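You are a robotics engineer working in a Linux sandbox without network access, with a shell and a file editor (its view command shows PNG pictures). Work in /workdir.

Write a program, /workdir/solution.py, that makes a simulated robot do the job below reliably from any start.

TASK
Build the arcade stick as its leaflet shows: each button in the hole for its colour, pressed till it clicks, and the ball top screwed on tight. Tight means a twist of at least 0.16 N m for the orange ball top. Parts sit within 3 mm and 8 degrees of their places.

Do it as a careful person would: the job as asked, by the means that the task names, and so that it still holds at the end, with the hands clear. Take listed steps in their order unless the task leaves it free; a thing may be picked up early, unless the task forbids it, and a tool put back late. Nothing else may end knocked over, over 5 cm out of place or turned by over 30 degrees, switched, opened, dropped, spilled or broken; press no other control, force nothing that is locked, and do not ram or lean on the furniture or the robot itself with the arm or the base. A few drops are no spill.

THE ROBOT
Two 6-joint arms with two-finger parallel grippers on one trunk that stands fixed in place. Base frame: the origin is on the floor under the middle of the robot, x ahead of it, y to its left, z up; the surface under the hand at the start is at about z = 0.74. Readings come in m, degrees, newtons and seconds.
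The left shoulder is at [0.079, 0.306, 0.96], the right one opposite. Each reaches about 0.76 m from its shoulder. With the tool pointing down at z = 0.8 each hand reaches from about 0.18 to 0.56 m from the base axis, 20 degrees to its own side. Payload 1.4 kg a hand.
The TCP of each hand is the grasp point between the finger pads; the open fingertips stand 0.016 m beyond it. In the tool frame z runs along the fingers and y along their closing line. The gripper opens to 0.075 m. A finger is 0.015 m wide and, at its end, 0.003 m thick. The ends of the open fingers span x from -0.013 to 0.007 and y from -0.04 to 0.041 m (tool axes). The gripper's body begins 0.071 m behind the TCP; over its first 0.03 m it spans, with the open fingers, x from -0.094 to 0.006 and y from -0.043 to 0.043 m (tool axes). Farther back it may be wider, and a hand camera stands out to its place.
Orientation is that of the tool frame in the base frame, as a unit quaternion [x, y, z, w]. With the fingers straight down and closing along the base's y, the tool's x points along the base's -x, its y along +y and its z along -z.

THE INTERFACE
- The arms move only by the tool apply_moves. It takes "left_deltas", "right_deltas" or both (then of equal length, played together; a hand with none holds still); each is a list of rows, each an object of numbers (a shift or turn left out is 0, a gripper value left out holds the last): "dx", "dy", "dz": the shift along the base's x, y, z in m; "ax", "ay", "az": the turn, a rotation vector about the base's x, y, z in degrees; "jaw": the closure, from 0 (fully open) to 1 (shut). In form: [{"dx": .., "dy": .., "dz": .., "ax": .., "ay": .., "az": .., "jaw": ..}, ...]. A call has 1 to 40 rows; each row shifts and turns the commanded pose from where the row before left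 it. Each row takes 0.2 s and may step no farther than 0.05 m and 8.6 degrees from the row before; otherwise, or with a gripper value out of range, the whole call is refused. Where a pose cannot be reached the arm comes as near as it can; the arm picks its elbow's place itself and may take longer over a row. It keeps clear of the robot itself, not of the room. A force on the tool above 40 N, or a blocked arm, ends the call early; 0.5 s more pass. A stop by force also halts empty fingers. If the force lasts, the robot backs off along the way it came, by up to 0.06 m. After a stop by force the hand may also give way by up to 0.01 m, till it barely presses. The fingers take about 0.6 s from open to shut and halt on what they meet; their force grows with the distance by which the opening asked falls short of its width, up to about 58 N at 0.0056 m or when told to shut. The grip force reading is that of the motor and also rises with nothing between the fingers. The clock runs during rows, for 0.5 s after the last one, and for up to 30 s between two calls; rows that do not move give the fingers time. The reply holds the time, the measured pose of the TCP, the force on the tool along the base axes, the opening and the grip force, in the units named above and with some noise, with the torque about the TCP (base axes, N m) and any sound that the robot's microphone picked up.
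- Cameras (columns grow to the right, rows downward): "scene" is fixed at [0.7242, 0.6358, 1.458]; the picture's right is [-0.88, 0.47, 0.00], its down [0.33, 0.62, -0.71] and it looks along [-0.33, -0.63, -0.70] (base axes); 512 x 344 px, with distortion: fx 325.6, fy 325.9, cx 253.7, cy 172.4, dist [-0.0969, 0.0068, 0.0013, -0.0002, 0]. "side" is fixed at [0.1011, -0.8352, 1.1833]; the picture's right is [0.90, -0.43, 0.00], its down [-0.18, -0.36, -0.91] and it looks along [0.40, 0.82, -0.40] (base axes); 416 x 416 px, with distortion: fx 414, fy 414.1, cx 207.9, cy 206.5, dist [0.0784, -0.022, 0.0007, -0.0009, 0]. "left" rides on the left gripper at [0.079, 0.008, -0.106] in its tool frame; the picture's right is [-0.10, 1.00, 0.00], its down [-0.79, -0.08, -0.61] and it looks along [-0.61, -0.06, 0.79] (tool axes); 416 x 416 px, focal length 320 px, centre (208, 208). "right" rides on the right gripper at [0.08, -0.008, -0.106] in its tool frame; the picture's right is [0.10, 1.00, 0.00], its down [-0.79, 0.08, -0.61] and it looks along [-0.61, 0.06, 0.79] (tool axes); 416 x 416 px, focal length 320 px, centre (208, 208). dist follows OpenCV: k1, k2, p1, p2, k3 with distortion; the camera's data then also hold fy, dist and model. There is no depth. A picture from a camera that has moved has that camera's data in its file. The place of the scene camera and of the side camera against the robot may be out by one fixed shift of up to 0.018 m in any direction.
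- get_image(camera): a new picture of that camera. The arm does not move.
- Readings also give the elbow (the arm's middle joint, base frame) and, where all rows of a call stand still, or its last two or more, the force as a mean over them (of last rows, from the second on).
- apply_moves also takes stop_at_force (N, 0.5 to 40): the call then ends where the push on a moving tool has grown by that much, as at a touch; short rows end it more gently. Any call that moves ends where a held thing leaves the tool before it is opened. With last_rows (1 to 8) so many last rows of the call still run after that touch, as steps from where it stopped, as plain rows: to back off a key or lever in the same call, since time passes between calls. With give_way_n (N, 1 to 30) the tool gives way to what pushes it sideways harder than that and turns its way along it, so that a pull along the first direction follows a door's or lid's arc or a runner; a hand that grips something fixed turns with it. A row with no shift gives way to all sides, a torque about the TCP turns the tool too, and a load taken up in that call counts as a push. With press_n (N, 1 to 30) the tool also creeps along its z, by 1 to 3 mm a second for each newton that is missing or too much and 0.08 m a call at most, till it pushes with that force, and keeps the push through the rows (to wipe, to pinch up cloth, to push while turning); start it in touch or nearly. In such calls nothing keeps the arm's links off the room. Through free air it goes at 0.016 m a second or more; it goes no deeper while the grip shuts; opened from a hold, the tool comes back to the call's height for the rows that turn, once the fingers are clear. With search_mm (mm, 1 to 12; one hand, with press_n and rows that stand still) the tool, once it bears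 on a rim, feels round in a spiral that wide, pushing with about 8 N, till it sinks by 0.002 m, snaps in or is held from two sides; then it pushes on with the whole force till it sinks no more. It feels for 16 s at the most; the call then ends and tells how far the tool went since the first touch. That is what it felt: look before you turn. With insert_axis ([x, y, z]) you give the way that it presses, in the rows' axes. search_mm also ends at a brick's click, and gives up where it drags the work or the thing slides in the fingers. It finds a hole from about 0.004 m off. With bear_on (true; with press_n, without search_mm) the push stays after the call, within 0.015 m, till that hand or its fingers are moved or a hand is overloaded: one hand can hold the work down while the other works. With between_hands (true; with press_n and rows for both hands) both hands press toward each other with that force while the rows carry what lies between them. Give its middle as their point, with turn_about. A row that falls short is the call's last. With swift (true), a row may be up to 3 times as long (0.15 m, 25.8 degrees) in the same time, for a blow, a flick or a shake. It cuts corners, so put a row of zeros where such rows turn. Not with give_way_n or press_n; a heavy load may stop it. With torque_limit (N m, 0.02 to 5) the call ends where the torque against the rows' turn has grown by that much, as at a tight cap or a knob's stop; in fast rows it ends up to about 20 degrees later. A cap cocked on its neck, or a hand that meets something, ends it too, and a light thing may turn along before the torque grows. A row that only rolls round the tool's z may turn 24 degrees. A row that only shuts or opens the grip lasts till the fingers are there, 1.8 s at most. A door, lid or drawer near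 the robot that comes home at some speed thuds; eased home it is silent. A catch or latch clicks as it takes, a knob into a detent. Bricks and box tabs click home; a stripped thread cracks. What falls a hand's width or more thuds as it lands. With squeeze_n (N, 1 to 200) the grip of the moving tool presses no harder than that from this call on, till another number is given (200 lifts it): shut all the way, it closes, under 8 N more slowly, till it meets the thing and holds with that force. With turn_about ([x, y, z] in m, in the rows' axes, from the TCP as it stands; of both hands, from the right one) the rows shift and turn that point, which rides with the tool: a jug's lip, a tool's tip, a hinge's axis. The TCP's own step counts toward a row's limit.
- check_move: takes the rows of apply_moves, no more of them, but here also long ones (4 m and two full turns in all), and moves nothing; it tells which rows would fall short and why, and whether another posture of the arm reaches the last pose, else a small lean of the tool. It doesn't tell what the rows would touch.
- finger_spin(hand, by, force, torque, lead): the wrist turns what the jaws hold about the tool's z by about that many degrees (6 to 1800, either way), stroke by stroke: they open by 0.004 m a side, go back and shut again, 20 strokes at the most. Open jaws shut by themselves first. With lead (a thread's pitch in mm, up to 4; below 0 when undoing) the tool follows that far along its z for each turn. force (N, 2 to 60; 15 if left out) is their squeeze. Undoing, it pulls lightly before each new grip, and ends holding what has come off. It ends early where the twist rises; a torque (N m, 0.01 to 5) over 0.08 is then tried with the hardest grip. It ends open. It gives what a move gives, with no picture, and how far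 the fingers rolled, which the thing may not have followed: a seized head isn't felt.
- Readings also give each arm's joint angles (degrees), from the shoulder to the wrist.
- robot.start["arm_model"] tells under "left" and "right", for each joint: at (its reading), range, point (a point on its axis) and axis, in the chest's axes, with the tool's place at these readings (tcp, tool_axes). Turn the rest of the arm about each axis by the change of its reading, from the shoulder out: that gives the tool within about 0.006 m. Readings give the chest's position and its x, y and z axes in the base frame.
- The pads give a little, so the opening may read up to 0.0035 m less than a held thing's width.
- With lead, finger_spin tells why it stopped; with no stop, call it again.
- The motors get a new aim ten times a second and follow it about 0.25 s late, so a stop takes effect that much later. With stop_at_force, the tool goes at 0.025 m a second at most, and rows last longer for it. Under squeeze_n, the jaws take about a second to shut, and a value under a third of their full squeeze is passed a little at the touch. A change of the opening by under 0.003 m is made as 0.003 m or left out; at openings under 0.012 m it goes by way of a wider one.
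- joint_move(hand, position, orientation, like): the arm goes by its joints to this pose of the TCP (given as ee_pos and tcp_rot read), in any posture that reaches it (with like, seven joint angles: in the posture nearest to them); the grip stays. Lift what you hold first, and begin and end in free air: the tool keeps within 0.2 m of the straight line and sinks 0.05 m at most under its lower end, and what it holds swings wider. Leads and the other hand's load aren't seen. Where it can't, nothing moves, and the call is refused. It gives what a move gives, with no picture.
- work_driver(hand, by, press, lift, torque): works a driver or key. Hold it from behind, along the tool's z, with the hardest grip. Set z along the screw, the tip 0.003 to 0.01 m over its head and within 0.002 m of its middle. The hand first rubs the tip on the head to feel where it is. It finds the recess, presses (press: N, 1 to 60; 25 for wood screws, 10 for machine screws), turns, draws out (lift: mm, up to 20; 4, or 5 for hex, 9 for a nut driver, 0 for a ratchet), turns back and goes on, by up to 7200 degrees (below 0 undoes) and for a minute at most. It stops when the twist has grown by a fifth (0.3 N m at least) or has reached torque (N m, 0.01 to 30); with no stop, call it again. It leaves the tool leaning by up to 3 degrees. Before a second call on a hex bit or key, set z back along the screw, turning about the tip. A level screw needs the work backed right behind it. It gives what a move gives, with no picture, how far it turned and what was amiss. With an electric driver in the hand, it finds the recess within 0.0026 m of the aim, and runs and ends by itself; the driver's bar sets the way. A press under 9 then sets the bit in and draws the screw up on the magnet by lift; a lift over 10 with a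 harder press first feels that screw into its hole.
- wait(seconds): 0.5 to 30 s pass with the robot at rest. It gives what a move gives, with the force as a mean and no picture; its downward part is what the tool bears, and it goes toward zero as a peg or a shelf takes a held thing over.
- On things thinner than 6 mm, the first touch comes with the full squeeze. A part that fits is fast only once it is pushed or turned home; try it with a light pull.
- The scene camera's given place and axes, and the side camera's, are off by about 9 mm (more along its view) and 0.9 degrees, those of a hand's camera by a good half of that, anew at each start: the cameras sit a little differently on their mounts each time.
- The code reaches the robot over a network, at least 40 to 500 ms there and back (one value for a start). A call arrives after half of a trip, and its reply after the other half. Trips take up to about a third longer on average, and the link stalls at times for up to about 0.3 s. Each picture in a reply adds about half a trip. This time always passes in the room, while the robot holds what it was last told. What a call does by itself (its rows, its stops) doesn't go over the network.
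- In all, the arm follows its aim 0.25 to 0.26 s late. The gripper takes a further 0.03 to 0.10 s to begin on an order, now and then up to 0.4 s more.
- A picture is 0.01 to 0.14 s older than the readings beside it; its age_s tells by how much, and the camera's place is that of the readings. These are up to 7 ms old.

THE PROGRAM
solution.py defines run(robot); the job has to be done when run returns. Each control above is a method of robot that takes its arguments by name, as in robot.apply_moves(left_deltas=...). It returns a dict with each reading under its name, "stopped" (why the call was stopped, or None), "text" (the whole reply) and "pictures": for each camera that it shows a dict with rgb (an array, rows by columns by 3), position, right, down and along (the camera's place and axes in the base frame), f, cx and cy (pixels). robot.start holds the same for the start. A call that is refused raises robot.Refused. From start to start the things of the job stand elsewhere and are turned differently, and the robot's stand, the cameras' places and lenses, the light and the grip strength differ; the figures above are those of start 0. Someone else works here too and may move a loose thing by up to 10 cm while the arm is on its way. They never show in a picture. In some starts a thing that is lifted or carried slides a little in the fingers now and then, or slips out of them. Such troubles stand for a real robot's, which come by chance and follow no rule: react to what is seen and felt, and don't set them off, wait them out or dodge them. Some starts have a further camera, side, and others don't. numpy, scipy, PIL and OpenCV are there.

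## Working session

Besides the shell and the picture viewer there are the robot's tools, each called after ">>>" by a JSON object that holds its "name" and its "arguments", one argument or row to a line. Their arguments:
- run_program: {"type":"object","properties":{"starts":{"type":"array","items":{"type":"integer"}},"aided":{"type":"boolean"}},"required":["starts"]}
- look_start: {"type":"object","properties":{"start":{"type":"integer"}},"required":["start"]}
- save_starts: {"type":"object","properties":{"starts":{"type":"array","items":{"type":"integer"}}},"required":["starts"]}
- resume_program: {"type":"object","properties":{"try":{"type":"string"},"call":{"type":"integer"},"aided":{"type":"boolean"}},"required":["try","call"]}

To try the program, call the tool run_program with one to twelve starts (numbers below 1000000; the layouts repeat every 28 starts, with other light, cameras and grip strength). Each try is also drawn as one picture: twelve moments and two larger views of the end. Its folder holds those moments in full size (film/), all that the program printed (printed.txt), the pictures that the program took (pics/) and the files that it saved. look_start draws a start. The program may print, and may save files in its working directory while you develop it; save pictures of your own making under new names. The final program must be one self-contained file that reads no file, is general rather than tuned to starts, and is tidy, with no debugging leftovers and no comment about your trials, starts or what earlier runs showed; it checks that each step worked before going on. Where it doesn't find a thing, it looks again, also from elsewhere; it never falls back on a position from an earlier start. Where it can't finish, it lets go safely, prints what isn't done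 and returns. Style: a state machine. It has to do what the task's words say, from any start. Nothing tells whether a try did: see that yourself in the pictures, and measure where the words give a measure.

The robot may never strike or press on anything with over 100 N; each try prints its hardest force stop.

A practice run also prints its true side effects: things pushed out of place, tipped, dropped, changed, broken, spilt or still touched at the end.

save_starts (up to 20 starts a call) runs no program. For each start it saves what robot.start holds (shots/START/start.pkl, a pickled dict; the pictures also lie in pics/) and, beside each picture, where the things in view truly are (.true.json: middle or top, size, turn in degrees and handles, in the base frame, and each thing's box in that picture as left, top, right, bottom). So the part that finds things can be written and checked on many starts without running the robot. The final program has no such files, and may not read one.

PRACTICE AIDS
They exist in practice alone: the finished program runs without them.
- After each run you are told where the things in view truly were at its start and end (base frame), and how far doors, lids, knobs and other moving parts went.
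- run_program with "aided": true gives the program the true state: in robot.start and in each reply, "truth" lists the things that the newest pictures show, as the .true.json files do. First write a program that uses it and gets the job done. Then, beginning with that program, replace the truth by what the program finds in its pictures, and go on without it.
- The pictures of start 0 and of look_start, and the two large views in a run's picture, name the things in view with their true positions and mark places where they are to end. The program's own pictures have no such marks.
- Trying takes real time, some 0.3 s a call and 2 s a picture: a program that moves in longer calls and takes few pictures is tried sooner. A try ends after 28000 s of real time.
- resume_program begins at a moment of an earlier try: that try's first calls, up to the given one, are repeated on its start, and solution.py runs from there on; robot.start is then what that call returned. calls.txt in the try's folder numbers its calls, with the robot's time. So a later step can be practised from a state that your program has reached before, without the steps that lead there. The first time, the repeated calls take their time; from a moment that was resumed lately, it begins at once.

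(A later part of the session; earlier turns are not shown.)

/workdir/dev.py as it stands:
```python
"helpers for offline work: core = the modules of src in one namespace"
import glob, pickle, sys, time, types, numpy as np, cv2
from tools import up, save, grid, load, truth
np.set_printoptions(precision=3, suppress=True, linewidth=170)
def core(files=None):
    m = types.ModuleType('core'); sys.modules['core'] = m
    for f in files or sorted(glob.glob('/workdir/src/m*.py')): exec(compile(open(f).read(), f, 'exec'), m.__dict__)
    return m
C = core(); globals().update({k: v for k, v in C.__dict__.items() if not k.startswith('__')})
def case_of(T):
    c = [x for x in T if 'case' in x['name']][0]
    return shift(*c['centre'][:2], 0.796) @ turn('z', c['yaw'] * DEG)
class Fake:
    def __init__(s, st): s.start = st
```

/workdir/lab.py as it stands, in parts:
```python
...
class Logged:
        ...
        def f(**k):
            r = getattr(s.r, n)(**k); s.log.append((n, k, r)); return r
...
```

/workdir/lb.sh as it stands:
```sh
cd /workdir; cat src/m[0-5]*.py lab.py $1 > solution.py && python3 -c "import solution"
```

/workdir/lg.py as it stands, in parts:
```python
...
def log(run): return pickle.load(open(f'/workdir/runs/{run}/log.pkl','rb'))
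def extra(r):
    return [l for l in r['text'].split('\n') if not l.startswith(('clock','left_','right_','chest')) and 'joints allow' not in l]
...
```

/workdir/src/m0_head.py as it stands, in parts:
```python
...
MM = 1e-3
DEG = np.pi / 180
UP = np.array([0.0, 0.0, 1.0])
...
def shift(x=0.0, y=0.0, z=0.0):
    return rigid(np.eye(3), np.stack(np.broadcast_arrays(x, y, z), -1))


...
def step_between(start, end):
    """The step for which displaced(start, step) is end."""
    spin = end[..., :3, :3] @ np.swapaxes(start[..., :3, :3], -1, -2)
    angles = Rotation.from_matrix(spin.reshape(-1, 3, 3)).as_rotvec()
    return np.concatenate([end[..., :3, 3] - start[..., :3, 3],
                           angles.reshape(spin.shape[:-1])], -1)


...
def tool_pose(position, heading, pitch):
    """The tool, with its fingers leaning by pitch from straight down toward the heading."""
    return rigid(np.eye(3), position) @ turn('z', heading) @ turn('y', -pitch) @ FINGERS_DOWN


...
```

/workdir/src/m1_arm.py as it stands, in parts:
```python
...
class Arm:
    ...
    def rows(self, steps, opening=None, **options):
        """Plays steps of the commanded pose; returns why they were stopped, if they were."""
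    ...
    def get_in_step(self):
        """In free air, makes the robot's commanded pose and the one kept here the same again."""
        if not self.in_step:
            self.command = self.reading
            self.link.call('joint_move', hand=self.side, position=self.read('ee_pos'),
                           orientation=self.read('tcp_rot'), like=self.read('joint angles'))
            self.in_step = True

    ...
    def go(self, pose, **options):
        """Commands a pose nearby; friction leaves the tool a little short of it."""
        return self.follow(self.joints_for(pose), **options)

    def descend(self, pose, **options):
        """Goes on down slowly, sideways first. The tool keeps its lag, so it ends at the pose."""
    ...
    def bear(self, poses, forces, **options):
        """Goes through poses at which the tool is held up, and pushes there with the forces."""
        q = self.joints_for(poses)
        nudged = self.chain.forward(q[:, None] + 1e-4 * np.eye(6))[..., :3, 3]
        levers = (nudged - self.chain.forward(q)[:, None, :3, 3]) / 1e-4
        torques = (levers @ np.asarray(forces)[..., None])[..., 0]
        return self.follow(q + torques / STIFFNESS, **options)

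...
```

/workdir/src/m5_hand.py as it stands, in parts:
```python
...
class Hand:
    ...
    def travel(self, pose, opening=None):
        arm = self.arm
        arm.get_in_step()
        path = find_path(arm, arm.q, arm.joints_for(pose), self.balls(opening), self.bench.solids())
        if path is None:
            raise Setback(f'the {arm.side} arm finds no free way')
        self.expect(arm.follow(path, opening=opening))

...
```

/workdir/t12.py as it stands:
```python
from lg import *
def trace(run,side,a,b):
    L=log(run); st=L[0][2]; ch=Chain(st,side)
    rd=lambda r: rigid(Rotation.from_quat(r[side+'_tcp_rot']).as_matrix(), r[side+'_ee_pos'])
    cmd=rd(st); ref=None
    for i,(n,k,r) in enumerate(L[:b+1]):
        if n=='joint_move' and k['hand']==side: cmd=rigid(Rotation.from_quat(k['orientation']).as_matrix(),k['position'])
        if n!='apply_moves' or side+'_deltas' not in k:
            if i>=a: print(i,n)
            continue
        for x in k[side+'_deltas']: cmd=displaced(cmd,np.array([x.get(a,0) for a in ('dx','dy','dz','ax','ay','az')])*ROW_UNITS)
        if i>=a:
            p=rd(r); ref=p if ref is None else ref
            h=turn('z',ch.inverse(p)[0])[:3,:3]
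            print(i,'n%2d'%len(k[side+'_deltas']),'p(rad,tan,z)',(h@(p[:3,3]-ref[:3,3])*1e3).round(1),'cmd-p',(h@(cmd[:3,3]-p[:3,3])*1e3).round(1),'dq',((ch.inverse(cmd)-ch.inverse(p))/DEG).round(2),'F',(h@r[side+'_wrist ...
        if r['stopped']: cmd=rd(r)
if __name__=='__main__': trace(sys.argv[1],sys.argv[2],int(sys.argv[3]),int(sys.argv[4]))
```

```bash
cd /workdir && python3 t12.py 016_start0 left 0 160 | grep -v get_image | cut -c1-150 | awk 'NR%2==1' | head -70; python3 -c "
from lg import *
L=log('016_start0')
for i in (157,159,160,253,255): print(i,L[i][1]['left_deltas'][-1]); print(L[i][2]['text'])
import collections
print(collections.Counter(l[:70] for x in L[1:] for l in extra(x[2])).most_common(12))"
```

```text
0 start
2 apply_moves
4 n33 p(rad,tan,z) [0. 0. 0.] cmd-p [-0.  -0.8 -1.9] dq [ 0.08  0.01  0.42 -0.42 -0.03  0.03] F [-0.1  0.1 -0.3] w 75.1  
8 n25 p(rad,tan,z) [-47.1 138.1   9.4] cmd-p [-0.  -0.5  1.8] dq [ 0.04 -0.38  0.24 -0.25 -0.05  0.13] F [ 1.6 -0.4  0.6] w 75.1  
12 n12 p(rad,tan,z) [-32.9 -77.4   9.9] cmd-p [ 0.1 -0.8  2. ] dq [ 0.12 -0.33  0.14 -0.14  0.05 -0.13] F [2.2 0.1 0.8] w 75.1  
16 n32 p(rad,tan,z) [ 19.6  40.  -36.5] cmd-p [-0.8  0.5 -2.5] dq [ 0.03 -0.25  1.08 -0.69  0.25 -0.23] F [2.5 0.  0.6] w 75.1  
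19 n10 p(rad,tan,z) [ 435.1  455.6 -135.6] cmd-p [ 0.8  0.8 -3.8] dq [-0.12  0.93 -1.17  0.47 -0.2   0.11] F [-0.6  0.1 -0.2] w 75.1  
21 n 4 p(rad,tan,z) [ 435.6  455.6 -143.2] cmd-p [ 0.3  0.8 -4.2] dq [-0.12  0.89 -1.07  0.51 -0.19  0.1 ] F [-0.3  0.2  0. ] w 75.1  
23 n 4 p(rad,tan,z) [ 435.4  455.6 -150.9] cmd-p [ 0.3  1.  -4.5] dq [-0.14  0.97 -1.17  0.53 -0.2   0.09] F [-0.4 -0.7  0.1] w 75.1  
25 n 4 p(rad,tan,z) [ 437.5  455.6 -155.5] cmd-p [-1.4  0.6 -7.9] dq [-0.09  1.09 -0.84  0.44 -0.13  0.09] F [-0.5  0.1  0.7] w 75.1  
27 n 4 p(rad,tan,z) [ 440.   455.3 -155.8] cmd-p [ -4.1   1.  -15.6] dq [-0.11  1.67 -0.67  0.36 -0.06  0.09] F [-1.   0.2  2.7] w 75.1  
29 n 8 p(rad,tan,z) [432.6 454.6 -96.7] cmd-p [1.8 1.3 4.3] dq [-0.06 -0.15 -0.52  0.35  0.2   0.02] F [ 2.8 -0.1 -1.1] w 75.1  
31 n 4 p(rad,tan,z) [ 435.5  455.8 -109.5] cmd-p [ 0.6  1.4 -2.5] dq [-0.12  0.47 -0.43  0.04 -0.05 -0.17] F [-1.6  0.3  0.5] w 75.1  
33 n 4 p(rad,tan,z) [ 436.   455.9 -116.2] cmd-p [ 0.4  0.9 -3.8] dq [-0.07  0.62 -0.39 -0.14 -0.01 -0.15] F [0.  0.4 0.7] w 75.1  
35 n 4 p(rad,tan,z) [ 435.6  455.8 -124.1] cmd-p [ 0.7  1.  -3.9] dq [-0.08  0.7  -0.55 -0.06 -0.02 -0.16] F [ 0.2  0.4 -0.7] w 75.1  
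37 n 4 p(rad,tan,z) [ 435.1  455.9 -134. ] cmd-p [ 1.3  1.  -2. ] dq [-0.08  0.56 -0.53 -0.2  -0.03 -0.12] F [-0.7 -0.7  1.6] w 75.1  
39 n 6 p(rad,tan,z) [434.3 455.3 -60.4] cmd-p [1.8 0.7 4.3] dq [-0.04 -0.08 -0.53  0.22  0.11  0.07] F [ 1.5  0.3 -0.5] w 75.1  
41 n 7 p(rad,tan,z) [434.9 454.4 -83.1] cmd-p [ 0.4  1.2 -3.7] dq [-0.1   0.61 -0.2  -0.48  0.02  0.06] F [-0.6  0.7  0. ] w 75.1  
43 n 4 p(rad,tan,z) [435.  454.5 -91.3] cmd-p [ 0.2  1.1 -3.5] dq [-0.11  0.55 -0.12 -0.51 -0.06 -0.03] F [-0.7  0.8 -0.1] w 75.1  
45 n 4 p(rad,tan,z) [ 434.3  454.4 -101.3] cmd-p [ 0.7  1.5 -1.5] dq [-0.13  0.38 -0.32 -0.12 -0.01  0.05] F [-0.3 -0.1  0.9] w 75.1  
47 n 4 p(rad,tan,z) [ 434.5  454.5 -108.3] cmd-p [ 0.4  1.5 -2.5] dq [-0.15  0.49 -0.17 -0.49 -0.11 -0.04] F [-0.2 -0.4  0. ] w 75.1  
49 n 4 p(rad,tan,z) [ 436.6  454.3 -108.9] cmd-p [-1.3  1.3 -9.9] dq [-0.1   1.17 -0.12 -0.71  0.02 -0.  ] F [-2.  -0.7  3.8] w 75.1  
51 n34 p(rad,tan,z) [-145.   142.2  -94.5] cmd-p [-0.8  0.7 -0. ] dq [-0.37 -0.15  0.36 -0.37 -0.58 -0.18] F [ 1.1  0.5 -0.4] w 46.1  
55 n 8 p(rad,tan,z) [-124.1  146.1 -143.1] cmd-p [-0.1  1.3 -1.4] dq [-0.27  0.39  0.13 -0.61 -0.24 -0.29] F [0.5 0.1 0. ] w 46.1  
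58 n 1 p(rad,tan,z) [-123.8  145.1 -142.8] cmd-p [-0.5  0.7 -0.3] dq [-0.11 -0.01  0.01  0.13 -0.01 -0.1 ] F [ 0.4 -0.3 -0.9] w 32.0  
60 n40 p(rad,tan,z) [116.   27.  -10.3] cmd-p [-0.9 -0.1 -2.1] dq [-0.01  0.09  0.11  0.14 -0.01  0.3 ] F [-1.4  0.2  0. ] w 32.0  
62 n 7 p(rad,tan,z) [128.8  13.  -71.4] cmd-p [ 0.1  0.1 -1.2] dq [ 0.03 -0.08  0.54 -0.62  0.28  0.53] F [-2.1 -0.5  0.3] w 32.0  
65 n 4 p(rad,tan,z) [128.9  10.9 -89.8] cmd-p [-7.1  1.1 -5.8] dq [-0.12 -0.16  0.61  1.37 -0.1  -0.  ] F [-3.  -0.3 -0.5] w 32.0  
68 n 2 p(rad,tan,z) [129.6  12.2 -55.1] cmd-p [-0.4  1.  -1.6] dq [-0.06  0.03  0.25 -0.17  0.16  0.15] F [-3.  -0.4 -0.7] w 32.0  
71 n 7 p(rad,tan,z) [130.4  12.7 -82.8] cmd-p [-0.9  0.1 -4.3] dq [ 0.06  0.06  0.85 -0.85  0.27  0.02] F [-0.1  0.3  0.2] w 32.0  
74 n 8 p(rad,tan,z) [128.2  12.9 -73. ] cmd-p [ 1.3 -0.1  5.4] dq [-0.01 -0.62  0.39 -0.49 -0.05  0.08] F [-0.9  0.2 -0.8] w 32.0  
76 n 4 p(rad,tan,z) [129.4  12.9 -64.9] cmd-p [ 0.6 -0.1 -1.6] dq [ 0.02  0.07  0.37 -0.65 -0.01 -0.15] F [-0.6 -0.1 -0.2] w 32.0  
79 n 4 p(rad,tan,z) [129.   13.1 -87.2] cmd-p [-7.4 -1.8 -8.2] dq [ 0.12  0.39 -0.23  2.21 -0.14  0.15] F [3.7 0.2 0. ] w 32.0  
82 n 2 p(rad,tan,z) [128.   13.4 -58.8] cmd-p [ 1.2 -0.5  2.1] dq [ 0.07  0.24 -0.9   0.56  0.06 -0.12] F [-3.8 -0.3 -0.1] w 32.0  
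85 n 7 p(rad,tan,z) [130.8  12.7 -83.1] cmd-p [ 0.7  1.  -1.9] dq [-0.01  0.42 -0.39 -0.    0.31  0.01] F [-3.1  0.7  0.1] w 32.0  
88 n 8 p(rad,tan,z) [126.8  13.6 -74.8] cmd-p [ 3.4 -0.1  7.7] dq [ 0.06 -0.1  -1.1   0.41  0.22  0.11] F [-4.1  0.1 -0.5] w 32.0  
90 n 4 p(rad,tan,z) [129.6  12.4 -62.9] cmd-p [ 1.7  0.1 -2.2] dq [ 0.07  0.66 -0.72 -0.03  0.31  0.05] F [-1.3  0.2  0. ] w 32.0  
93 n 4 p(rad,tan,z) [128.9  12.3 -88.6] cmd-p [-6.4 -0.7 -6.8] dq [ 0.07  0.34 -0.28  2.    0.03  0.04] F [2.  1.  0.3] w 32.0  
96 n 2 p(rad,tan,z) [126.3  13.4 -61.4] cmd-p [ 2.9 -0.4  4.7] dq [ 0.02  0.51 -1.89  1.09 -0.07 -0.01] F [-1.4  0.6 -0.8] w 32.0  
99 n 9 p(rad,tan,z) [131.1  12.5 -82.5] cmd-p [ 1.6  0.2 -2.7] dq [-0.08  0.85 -1.11  0.39 -0.23 -0.02] F [ 0.3 -0.  -0.7] w 32.0  
102 n 8 p(rad,tan,z) [127.5  13.3 -74.5] cmd-p [4.1 0.3 7.9] dq [ 0.03  0.06 -1.42  0.47  0.22  0.08] F [-1.5 -0.1 -1. ] w 32.0  
104 n 2 p(rad,tan,z) [130.   13.  -61.4] cmd-p [ 2.4 -0.7  0.8] dq [ 0.2   0.45 -0.79 -0.05  0.54  0.02] F [-1.1  0.8 -0.3] w 32.0  
107 n 4 p(rad,tan,z) [128.3  12.  -86.5] cmd-p [-7.  -2.  -8.7] dq [ 0.08  0.85 -1.23  3.11 -0.36  0.08] F [ 2.2  1.3 -0.2] w 32.0  
110 n 2 p(rad,tan,z) [126.8  12.8 -56.5] cmd-p [ 2.4  0.3 -0.2] dq [-0.01  0.85 -1.56  0.65  0.01 -0.14] F [3.8 0.5 0.3] w 32.0  
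113 n 6 p(rad,tan,z) [130.3  11.2 -83.3] cmd-p [ 3.2  1.2 -0.3] dq [-0.1   0.76 -1.18  0.03  0.01 -0.07] F [-1.8  0.6  0.7] w 32.0  
116 n 8 p(rad,tan,z) [126.9  13.3 -72.5] cmd-p [ 4.2 -1.5  5.3] dq [ 0.13  0.55 -1.96  0.86 -0.05 -0.14] F [ 2.  -0.  -0.9] w 32.0  
118 n 4 p(rad,tan,z) [130.3  13.5 -62.3] cmd-p [ 3.5  0.8 -1.9] dq [-0.03  1.17 -1.68  0.25  0.05 -0.35] F [-1.2  0.5  0.8] w 32.0  
121 n 4 p(rad,tan,z) [127.   11.9 -83.3] cmd-p [ -6.9  -0.8 -12.4] dq [ 0.03  1.46 -1.71  3.27 -0.16  0.05] F [0.8 0.5 0. ] w 32.0  
123 n40 p(rad,tan,z) [128.4  13.2 -85.7] cmd-p [ -8.3  -2.6 -10. ] dq [ 0.21  1.   -1.49  3.68 -0.12 -0.14] F [ 3.8  0.7 -0.2] w 32.0  
126 n 3 p(rad,tan,z) [126.1  13.3 -55. ] cmd-p [ 3.  -0.1 -1.7] dq [-0.05  1.61 -2.94  1.7  -0.25 -0.12] F [-1.4  0.  -0.6] w 32.0  
129 n 5 p(rad,tan,z) [132.6  12.1 -81.6] cmd-p [ 4.1  3.2 -2.2] dq [-0.34  1.39 -2.07  0.44 -0.3  -0.22] F [ 1.6 -0.2 -1.2] w 32.0  
132 n 8 p(rad,tan,z) [125.6  13.5 -75.3] cmd-p [6.7 1.2 8.3] dq [-0.11  0.75 -2.73  0.9  -0.04 -0.14] F [-0.2 -1.2 -0.6] w 32.0  
134 n 4 p(rad,tan,z) [130.4  14.2 -63.7] cmd-p [ 4.7 -1.7 -1.4] dq [ 0.25  1.39 -2.11  0.3   0.36 -0.21] F [ 1.9  0.5 -0.3] w 32.0  
137 n 4 p(rad,tan,z) [130.3  11.  -82.1] cmd-p [ -4.8  -0.5 -12.6] dq [ 0.06  1.68 -1.75  2.47  0.05 -0.13] F [ 1.9 -0.4  1.5] w 32.0  
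140 n 8 p(rad,tan,z) [126.6  12.2 -73.2] cmd-p [ 6.7 -1.4  6.9] dq [ 0.1   0.93 -2.81  0.89 -0.14 -0.16] F [ 0.9 -0.6 -0.5] w 32.0  
142 n 3 p(rad,tan,z) [129.8  12.8 -61.4] cmd-p [ 5.6 -0.  -1.3] dq [-0.    1.66 -2.63  0.49 -0.12 -0.42] F [-0.6 -0.6  0.1] w 32.0  
145 n 4 p(rad,tan,z) [126.6  12.8 -83. ] cmd-p [ -5.1  -0.3 -12.3] dq [ 0.    1.84 -2.37  3.3  -0.09 -0.04] F [-0.7 -0.4  0.4] w 32.0  
147 n40 p(rad,tan,z) [126.   12.1 -81.8] cmd-p [ -4.4   0.6 -13.5] dq [-0.07  2.06 -2.44  3.07 -0.1  -0.12] F [ 0.8 -0.4  1.3] w 32.0  
150 n 1 p(rad,tan,z) [128.5  13.  -87.6] cmd-p [ 0.1  0.1 -0.6] dq [-0.01  0.94 -2.3   2.36 -0.04 -0.07] F [ 4.5 -0.3 -0.4] w 32.0  
152 n 6 p(rad,tan,z) [117.4  13.8 -48.5] cmd-p [6.1 0.5 6.8] dq [ 0.    1.01 -3.04  1.26  0.18  0.04] F [-0.4 -0.4 -0.6] w 46.1  
155 n14 p(rad,tan,z) [ 161.4  201.7 -125. ] cmd-p [ 4.1 -3.1 -2.5] dq [ 0.25  1.37 -1.98  0.29 -0.03  0.27] F [-2.   0.   0.7] w 25.9  
159 n 1 p(rad,tan,z) [ 160.1  201.6 -149.9] cmd-p [ 7.5 -2.   8.2] dq [ 0.15  0.77 -2.98  1.21 -0.07  0.06] F [ 1.3 -0.4 -0.1] w 25.9  
157 {'dx': 0.0, 'dy': 0.0, 'dz': -0.002356063596132956, 'ax': 0.0, 'ay': 0.0, 'az': 0.0}
clock: 287.2
left_ee_pos: [0.6539, 0.0708, 0.7749]
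left_tcp_rot: [0.226, 0.907, -0.109, 0.338]
left_wrist_force: [-1.4, 0.6, 0.0]
left_ft_torque: [0.03, -0.03, -0.01]
left_gripper_width: 0.0259
left_grip_force: 0.0
left_joint angles: [19.3, 70.4, 0.0, 48.2, 20.5, 81.8, -5.6]
left_elbow: [0.3129, 0.211, 1.0491]
right_ee_pos: [0.2283, -0.4985, 1.0023]
right_tcp_rot: [0.422, 0.907, -0.004, -0.005]
right_wrist_force: [0.7, -0.3, -0.2]
right_ft_torque: [-0.01, -0.03, 0.0]
right_gripper_width: 0.0751
right_grip_force: 0.1
right_joint angles: [-49.4, 7.4, 0.0, 91.7, 81.2, 90.7, 0.6]
right_elbow: [0.095, -0.3411, 1.2219]
left joints allow a turn about the tool's z of: [110.0, -120.0]
chest position: [-0.0001, 0.0, 0.9599]
chest axes: [[1.0, 0.0, 0.0], [0.0, 1.0, 0.0], [0.0, 0.0, 1.0]]
159 {'dx': -0.002793579075509922, 'dy': 0.0039948088215152056, 'dz': 0.002330576310145549, 'ax': 0.06958799975003148, 'ay': 0.11507818633566055, 'az': -0.07890899698806632}
clock: 288.1
left_ee_pos: [0.6475, 0.0751, 0.7667]
left_tcp_rot: [0.225, 0.91, -0.107, 0.33]
left_wrist_force: [1.1, -0.8, -0.1]
left_ft_torque: [0.03, 0.0, -0.01]
left_gripper_width: 0.0259
left_grip_force: 0.0
left_joint angles: [19.1, 69.7, 0.0, 51.0, 19.4, 81.7, -5.6]
left_elbow: [0.313, 0.2119, 1.052]
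right_ee_pos: [0.2283, -0.4985, 1.0023]
right_tcp_rot: [0.422, 0.907, -0.004, -0.005]
right_wrist_force: [0.0, 0.5, 0.1]
right_ft_torque: [0.01, 0.01, 0.04]
right_gripper_width: 0.0751
right_grip_force: 0.0
right_joint angles: [-49.4, 7.4, 0.0, 91.7, 81.2, 90.7, 0.6]
right_elbow: [0.095, -0.3411, 1.2219]
left joints allow a turn about the tool's z of: [110.0, -120.0]
chest position: [-0.0001, 0.0, 0.9599]
chest axes: [[1.0, 0.0, 0.0], [0.0, 1.0, 0.0], [0.0, 0.0, 1.0]]
160 {'dx': 0.0, 'dy': 0.0, 'dz': 0.0, 'ax': 0.0, 'ay': 0.0, 'az': 0.0, 'jaw': 1.0}
clock: 289.1
left_ee_pos: [0.649, 0.0749, 0.7701]
left_tcp_rot: [0.225, 0.91, -0.107, 0.331]
left_wrist_force: [-0.9, 0.5, 0.5]
left_mean force: [-0.77, 0.42, 0.18]
left_ft_torque: [-0.01, -0.01, -0.02]
left_gripper_width: 0.013
left_grip_force: 58.0
left_joint angles: [19.1, 69.7, 0.0, 50.1, 20.1, 81.7, -5.6]
left_elbow: [0.313, 0.2119, 1.052]
right_ee_pos: [0.2283, -0.4985, 1.0023]
right_tcp_rot: [0.422, 0.907, -0.004, -0.005]
right_wrist_force: [0.2, 0.6, -1.0]
right_mean force: [-0.22, -0.08, 0.23]
right_ft_torque: [-0.02, -0.03, 0.02]
right_gripper_width: 0.0751
right_grip_force: 0.1
right_joint angles: [-49.4, 7.4, 0.0, 91.7, 81.2, 90.7, 0.6]
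right_elbow: [0.095, -0.3411, 1.2219]
left joints allow a turn about the tool's z of: [110.0, -120.0]
chest position: [-0.0001, 0.0, 0.9599]
chest axes: [[1.0, 0.0, 0.0], [0.0, 1.0, 0.0], [0.0, 0.0, 1.0]]
253 {'dx': 0.0, 'dy': 0.0, 'dz': -0.002283798613120086, 'ax': 0.0, 'ay': 0.0, 'az': 0.0}
clock: 442.5
left_ee_pos: [0.5776, 0.1725, 0.7702]
left_tcp_rot: [0.091, 0.97, -0.037, 0.223]
left_wrist_force: [0.2, 1.0, -0.2]
left_ft_torque: [0.03, 0.03, -0.01]
left_gripper_width: 0.0538
left_grip_force: 0.0
left_joint angles: [13.4, 55.3, 0.0, 73.0, 25.5, 89.4, 2.8]
left_elbow: [0.2908, 0.2452, 1.11]
right_ee_pos: [0.2283, -0.4985, 1.0023]
right_tcp_rot: [0.422, 0.907, -0.004, -0.005]
right_wrist_force: [0.3, 0.3, 0.3]
right_ft_torque: [-0.03, -0.02, 0.02]
right_gripper_width: 0.0751
right_grip_force: 0.1
right_joint angles: [-49.4, 7.4, 0.0, 91.7, 81.2, 90.7, 0.6]
right_elbow: [0.095, -0.3411, 1.2219]
left joints allow a turn about the tool's z of: [120.0, -110.0]
chest position: [-0.0001, 0.0, 0.9599]
chest axes: [[1.0, 0.0, 0.0], [0.0, 1.0, 0.0], [0.0, 0.0, 1.0]]
255 {'dx': -0.003436994228905421, 'dy': 0.005491834710256438, 'dz': 0.0038237260747407964, 'ax': -0.17513649597587, 'ay': -0.1278643047859242, 'az': -0.14183407863058714}
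clock: 443.5
left_ee_pos: [0.5727, 0.1764, 0.767]
left_tcp_rot: [0.091, 0.971, -0.036, 0.218]
left_wrist_force: [0.4, 0.0, 0.2]
left_ft_torque: [0.06, -0.03, -0.01]
left_gripper_width: 0.0538
left_grip_force: 0.2
left_joint angles: [13.1, 54.9, 0.0, 74.6, 24.9, 89.4, 2.5]
left_elbow: [0.29, 0.246, 1.112]
right_ee_pos: [0.2282, -0.4985, 1.0023]
right_tcp_rot: [0.422, 0.907, -0.004, -0.005]
right_wrist_force: [0.5, -0.9, 0.1]
right_ft_torque: [-0.01, 0.01, -0.02]
right_gripper_width: 0.0751
right_grip_force: 0.0
right_joint angles: [-49.4, 7.4, 0.0, 91.7, 81.2, 90.7, 0.6]
right_elbow: [0.095, -0.3411, 1.2219]
left joints allow a turn about the tool's z of: [120.0, -120.0]
chest position: [-0.0001, 0.0, 0.9599]
chest axes: [[1.0, 0.0, 0.0], [0.0, 1.0, 0.0], [0.0, 0.0, 1.0]]
[('taken', 97)]
```

```bash
cd /workdir && cat > e8.py <<'E'
def experiment(L):
    H = L.hands['left']; arm = H.arm; arm.get_in_step()
    T = tool_pose([0.55, 0.3, 0.98], 0, 30 * DEG); H.travel(T)
    cyc = [[0, 0, 0.01, 0, 0, 0]] * 2 + [[0, 0, -0.0025, 0, 0, 0]] * 8
    def rep(tag, f, n):
        o = []
        for k in range(n): f(); o.append(step_between(arm.command, arm.reading) / [MM, MM, MM, DEG, DEG, DEG])
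        o = np.array(o); print(tag, 'sd', o.std(0), 'dsd', np.diff(o, axis=0).std(0)); print(o[::n // 10, :3].T.round(1))
    def sync(): arm.in_step = False; arm.get_in_step()
    rep('A', lambda: arm.rows(cyc), 60)
    sync(); rep('B', lambda: arm.rows(cyc * 4), 30)
    sync(); rep('C', lambda: (sync(), arm.go(T), arm.rows(cyc)), 20)
    sync(); rep('D', lambda: (arm.rows(cyc[:2]), arm.rows(cyc[2:6]), arm.rows(cyc[6:])), 30)
E
sh lb.sh e8.py
```

```text
(no output)
```

>>> {"name": "run_program", "arguments": {
  "starts": [0],
  "aided": true
}}

```text
start 0: the program ran to its end; ended at 618 s after 245 calls; force stops 0; side effects: none; picture: runs/017_start0/film.png
truly, at the start (base frame, m): grey arcade stick case middle [0.509, -0.104, 0.789], turned -93.0 degrees; black shaft cover middle [0.661, 0.073, 0.755], turned -107.0 degrees; white dust washer middle [0.583, 0.175, 0.755], turned -90.0 degrees; wooden palm rest middle [0.439, 0.281, 0.748], turned -1.0 degrees; red arcade button middle [0.356, -0.301, 0.756], turned 46.0 degrees; yellow arcade button middle [0.593, 0.372, 0.756], turned -7.0 degrees; green arcade button middle [0.417, -0.379, 0.756], turned -136.0 degrees; blue arcade button middle [0.417, -0.476, 0.756], turned 83.0 degrees; green arcade button middle [0.295, 0.099, 0.756], turned -25.0 degrees; blue arcade button middle [0.604, -0.377, 0.756], turned -157.0 degrees; red arcade button middle [0.512, -0.377, 0.756], turned -20.0 degrees; yellow arcade button middle [0.398, 0.125, 0.756], turned -175.0 degrees; small white arcade button middle [0.344, -0.201, 0.756], turned 179.0 degrees; small purple arcade button middle [0.748, 0.136, 0.756], turned -99.0 degrees; orange ball top middle [0.664, 0.144, 0.756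], turned -2.0 degrees; black pickup middle [0.43, -0.54, 0.757], turned -90.0 degrees
truly, at the end (base frame, m): grey arcade stick case middle [0.509, -0.104, 0.789], turned -93.0 degrees; black shaft cover middle [0.661, 0.073, 0.755], turned -107.0 degrees; white dust washer middle [0.583, 0.175, 0.755], turned -90.0 degrees; wooden palm rest middle [0.439, 0.281, 0.748], turned -1.0 degrees; red arcade button middle [0.356, -0.301, 0.756], turned 46.0 degrees; yellow arcade button middle [0.593, 0.372, 0.756], turned -7.0 degrees; green arcade button middle [0.417, -0.379, 0.756], turned -136.0 degrees; blue arcade button middle [0.417, -0.476, 0.756], turned 83.0 degrees; green arcade button middle [0.295, 0.099, 0.756], turned -25.0 degrees; blue arcade button middle [0.604, -0.377, 0.756], turned -157.0 degrees; red arcade button middle [0.512, -0.377, 0.756], turned -20.0 degrees; yellow arcade button middle [0.398, 0.125, 0.756], turned -175.0 degrees; small white arcade button middle [0.344, -0.201, 0.756], turned 179.0 degrees; small purple arcade button middle [0.748, 0.136, 0.756], turned -99.0 degrees; orange ball top middle [0.664, 0.144, 0.756], turned -2.0 degrees; lever parts board middle [0.555, 0.175, 0.747], turned -90.0 degrees
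A sd [0.32 0.46 0.53 0.03 0.11 0.07] dsd [0.43 0.62 0.79 0.03 0.16 0.08]
[[ 0.1 -0.5 -0.4 -0.1 -0.3 -0.7 -0.4  0.1 -0.4 -0.1]
 [ 0.8  0.3 -0.2 -0.3  0.5 -0.   1.1  0.3  0.5  0.3]
 [-2.1 -1.6 -1.7 -1.7 -2.2 -1.6 -2.7 -1.5 -1.4 -2.4]]
B sd [0.34 0.36 0.59 0.01 0.09 0.04] dsd [0.52 0.52 0.91 0.02 0.13 0.06]
[[-0.2 -0.6 -0.4 -0.2  0.  -0.3 -0.2  0.2 -0.4  0.2]
 [ 0.   0.   0.2  0.1  0.6 -0.1 -0.4 -1.  -0.4 -0.1]
 [-2.1 -1.7 -1.  -1.1 -1.7 -0.8 -1.5 -1.  -1.5 -2.4]]
C sd [0.27 0.4  0.47 0.1  0.08 0.05] dsd [0.36 0.59 0.67 0.15 0.13 0.07]
[[ 0.2 -0.2  0.5 -0.2 -0.5  0.5 -0.  -0.3  0.2 -0.3]
 [ 0.4  0.1 -0.9 -0.1  0.4 -0.3 -0.2  0.1 -0.3  0.1]
 [-2.  -0.9 -1.1 -2.1 -2.  -1.  -1.3 -1.7 -1.7 -2.5]]
D sd [0.26 0.33 0.69 0.01 0.09 0.03] dsd [0.39 0.43 0.93 0.01 0.11 0.05]
[[ 0.  -0.3 -0.3 -0.4  0.  -0.1 -0.3 -0.2 -0.3 -0.2]
 [ 0.3  0.1  0.1  0.1  0.1  1.1 -0.3 -0.3  0.  -0.2]
 [-2.  -1.8 -1.7 -1.7 -1.  -2.1 -1.8 -2.5 -1.5 -2.2]]
```

```bash
cd /workdir && cat > e8.py <<'E'
def experiment(L):
    H = L.hands['left']; arm = H.arm; arm.get_in_step()
    T = tool_pose([0.55, 0.3, 0.98], 0, 40 * DEG); H.travel(T)
    cyc = [[0, 0, 0.01, 0, 0, 0]] * 2 + [[0, 0, -0.0025, 0, 0, 0]] * 8
    def rep(tag, f, n):
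        o = []
        for k in range(n): f(); o.append(step_between(arm.command, arm.reading) / [MM, MM, MM, DEG, DEG, DEG])
        o = np.array(o); print(tag, 'sd', o.std(0), 'dsd', np.diff(o, axis=0).std(0)); print(o[::n // 10, [0, 1, 2, 4]].T.round(1))
    def sync(): arm.in_step = False; arm.get_in_step()
    a = np.array([[0.000043, 0.00024, 0, 0, 0, 0]] * 20); 
    rep('small', lambda: arm.rows(np.vstack([a, -a.sum(0), cyc])), 10)
    a = np.array([[0, 0, 0, 0.00024, 0.0024, 0]] * 20); 
    sync(); rep('smallrot', lambda: arm.rows(np.vstack([a, -a.sum(0), cyc])), 10)
    sync(); rep('bear', lambda: (arm.bear(np.tile(T, (4, 1, 1)), -np.linspace(0.4, 1, 4)[:, None] * 1.5 * UP), arm.go(shift(z=0.02) @ T, stride=0.004), arm.descend(T)), 20)
    T = tool_pose([0.55, 0.5, 0.757], 0.3, 40 * DEG); H.travel(shift(z=0.05) @ T, 0); sync()
    rep('touch', lambda: (arm.descend(shift(z=-0.003) @ T), arm.bear(np.tile(shift(z=-0.003) @ T, (4, 1, 1)), -np.linspace(0.4, 1, 4)[:, None] * 3 * UP), arm.go(shift(z=0.04) @ T, stride=0.004), arm.descend(shift(z=0.02) @ T)), 20)
E
sh lb.sh e8.py
```

```text
(no output)
```

>>> {"name": "run_program", "arguments": {
  "starts": [0],
  "aided": true
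}}

```text
start 0: the program ran to its end; ended at 476 s after 166 calls; force stops 0; side effects: none; picture: runs/018_start0/film.png
truly, at the start (base frame, m): grey arcade stick case middle [0.509, -0.104, 0.789], turned -93.0 degrees; black shaft cover middle [0.661, 0.073, 0.755], turned -107.0 degrees; white dust washer middle [0.583, 0.175, 0.755], turned -90.0 degrees; wooden palm rest middle [0.439, 0.281, 0.748], turned -1.0 degrees; red arcade button middle [0.356, -0.301, 0.756], turned 46.0 degrees; yellow arcade button middle [0.593, 0.372, 0.756], turned -7.0 degrees; green arcade button middle [0.417, -0.379, 0.756], turned -136.0 degrees; blue arcade button middle [0.417, -0.476, 0.756], turned 83.0 degrees; green arcade button middle [0.295, 0.099, 0.756], turned -25.0 degrees; blue arcade button middle [0.604, -0.377, 0.756], turned -157.0 degrees; red arcade button middle [0.512, -0.377, 0.756], turned -20.0 degrees; yellow arcade button middle [0.398, 0.125, 0.756], turned -175.0 degrees; small white arcade button middle [0.344, -0.201, 0.756], turned 179.0 degrees; small purple arcade button middle [0.748, 0.136, 0.756], turned -99.0 degrees; orange ball top middle [0.664, 0.144, 0.756], turned -2.0 degrees; black pickup middle [0.43, -0.54, 0.757], turned -90.0 degrees
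truly, at the end (base frame, m): grey arcade stick case middle [0.509, -0.104, 0.789], turned -93.0 degrees; black shaft cover middle [0.661, 0.073, 0.755], turned -107.0 degrees; white dust washer middle [0.583, 0.175, 0.755], turned -90.0 degrees; wooden palm rest middle [0.439, 0.281, 0.748], turned -1.0 degrees; red arcade button middle [0.356, -0.301, 0.756], turned 46.0 degrees; yellow arcade button middle [0.593, 0.372, 0.756], turned -7.0 degrees; green arcade button middle [0.417, -0.379, 0.756], turned -136.0 degrees; blue arcade button middle [0.417, -0.476, 0.756], turned 83.0 degrees; green arcade button middle [0.295, 0.099, 0.756], turned -25.0 degrees; blue arcade button middle [0.604, -0.377, 0.756], turned -157.0 degrees; red arcade button middle [0.512, -0.377, 0.756], turned -20.0 degrees; yellow arcade button middle [0.398, 0.125, 0.756], turned -175.0 degrees; small white arcade button middle [0.344, -0.201, 0.756], turned 179.0 degrees; small purple arcade button middle [0.748, 0.136, 0.756], turned -99.0 degrees; orange ball top middle [0.664, 0.144, 0.756], turned -2.0 degrees; lever parts board middle [0.555, 0.175, 0.747], turned -90.0 degrees
small sd [2.69 2.23 0.76 0.08 0.1  0.1 ] dsd [0.46 0.36 1.02 0.05 0.13 0.06]
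[[-0.9 -1.5 -2.4 -3.7 -4.5 -6.  -6.4 -7.  -8.6 -8.8]
 [-0.2 -1.1 -2.3 -2.6 -3.5 -4.5 -5.1 -5.9 -6.9 -6.9]
 [ 0.9  0.4 -0.6  0.8  0.5 -1.2 -0.6 -0.6 -1.2  0.4]
 [ 0.2  0.4  0.1  0.1  0.2  0.4  0.4  0.4  0.4  0.2]]
smallrot sd [0.42 0.45 0.63 0.22 0.26 0.1 ] dsd [0.49 0.56 0.96 0.11 0.22 0.1 ]
[[ 0.1  0.3 -0.5 -0.3 -0.4  0.3  0.2  0.4 -0.5 -0.9]
 [ 1.   0.2 -0.1 -0.4 -0.2  0.2 -0.7  0.   0.5 -0.1]
 [-0.6 -1.2 -0.  -0.6 -0.5  0.4  0.3  0.1 -1.7 -0.3]
 [ 0.1  0.4  0.1  0.6  0.5  0.4  0.5  0.5  0.9  1. ]]
bear sd [0.34 0.37 1.54 0.12 0.23 0.12] dsd [0.5  0.53 1.38 0.12 0.21 0.18]
[[-0.1  0.5  0.   0.1 -0.4 -0.4  0.  -0.3  0.2 -0.2]
 [-0.9  0.2 -0.3 -0.1  0.1  0.5 -0.2 -0.  -0.3 -0. ]
 [ 0.1  0.2 -1.6 -3.1 -2.6 -2.4 -4.3 -3.8 -3.5 -4.1]
 [ 0.5  0.4  0.4  0.6  0.2  0.7  0.8  0.8  0.8  0.8]]
touch sd [2.93 2.56 3.76 0.15 0.21 0.31] dsd [0.57 0.85 0.91 0.14 0.15 0.12]
[[ 1.3  2.8  3.5  3.9  6.3  6.6  7.   8.6  9.3 10.4]
 [ 0.9  1.4  1.5  4.2  3.3  4.6  6.3  7.   7.6  8.9]
 [ 4.3  4.4  6.   9.8 10.8 11.2 11.2 12.8 13.6 15.6]
 [-0.2  0.   0.1  0.1  0.   0.2  0.4  0.3  0.5  0.6]]
```

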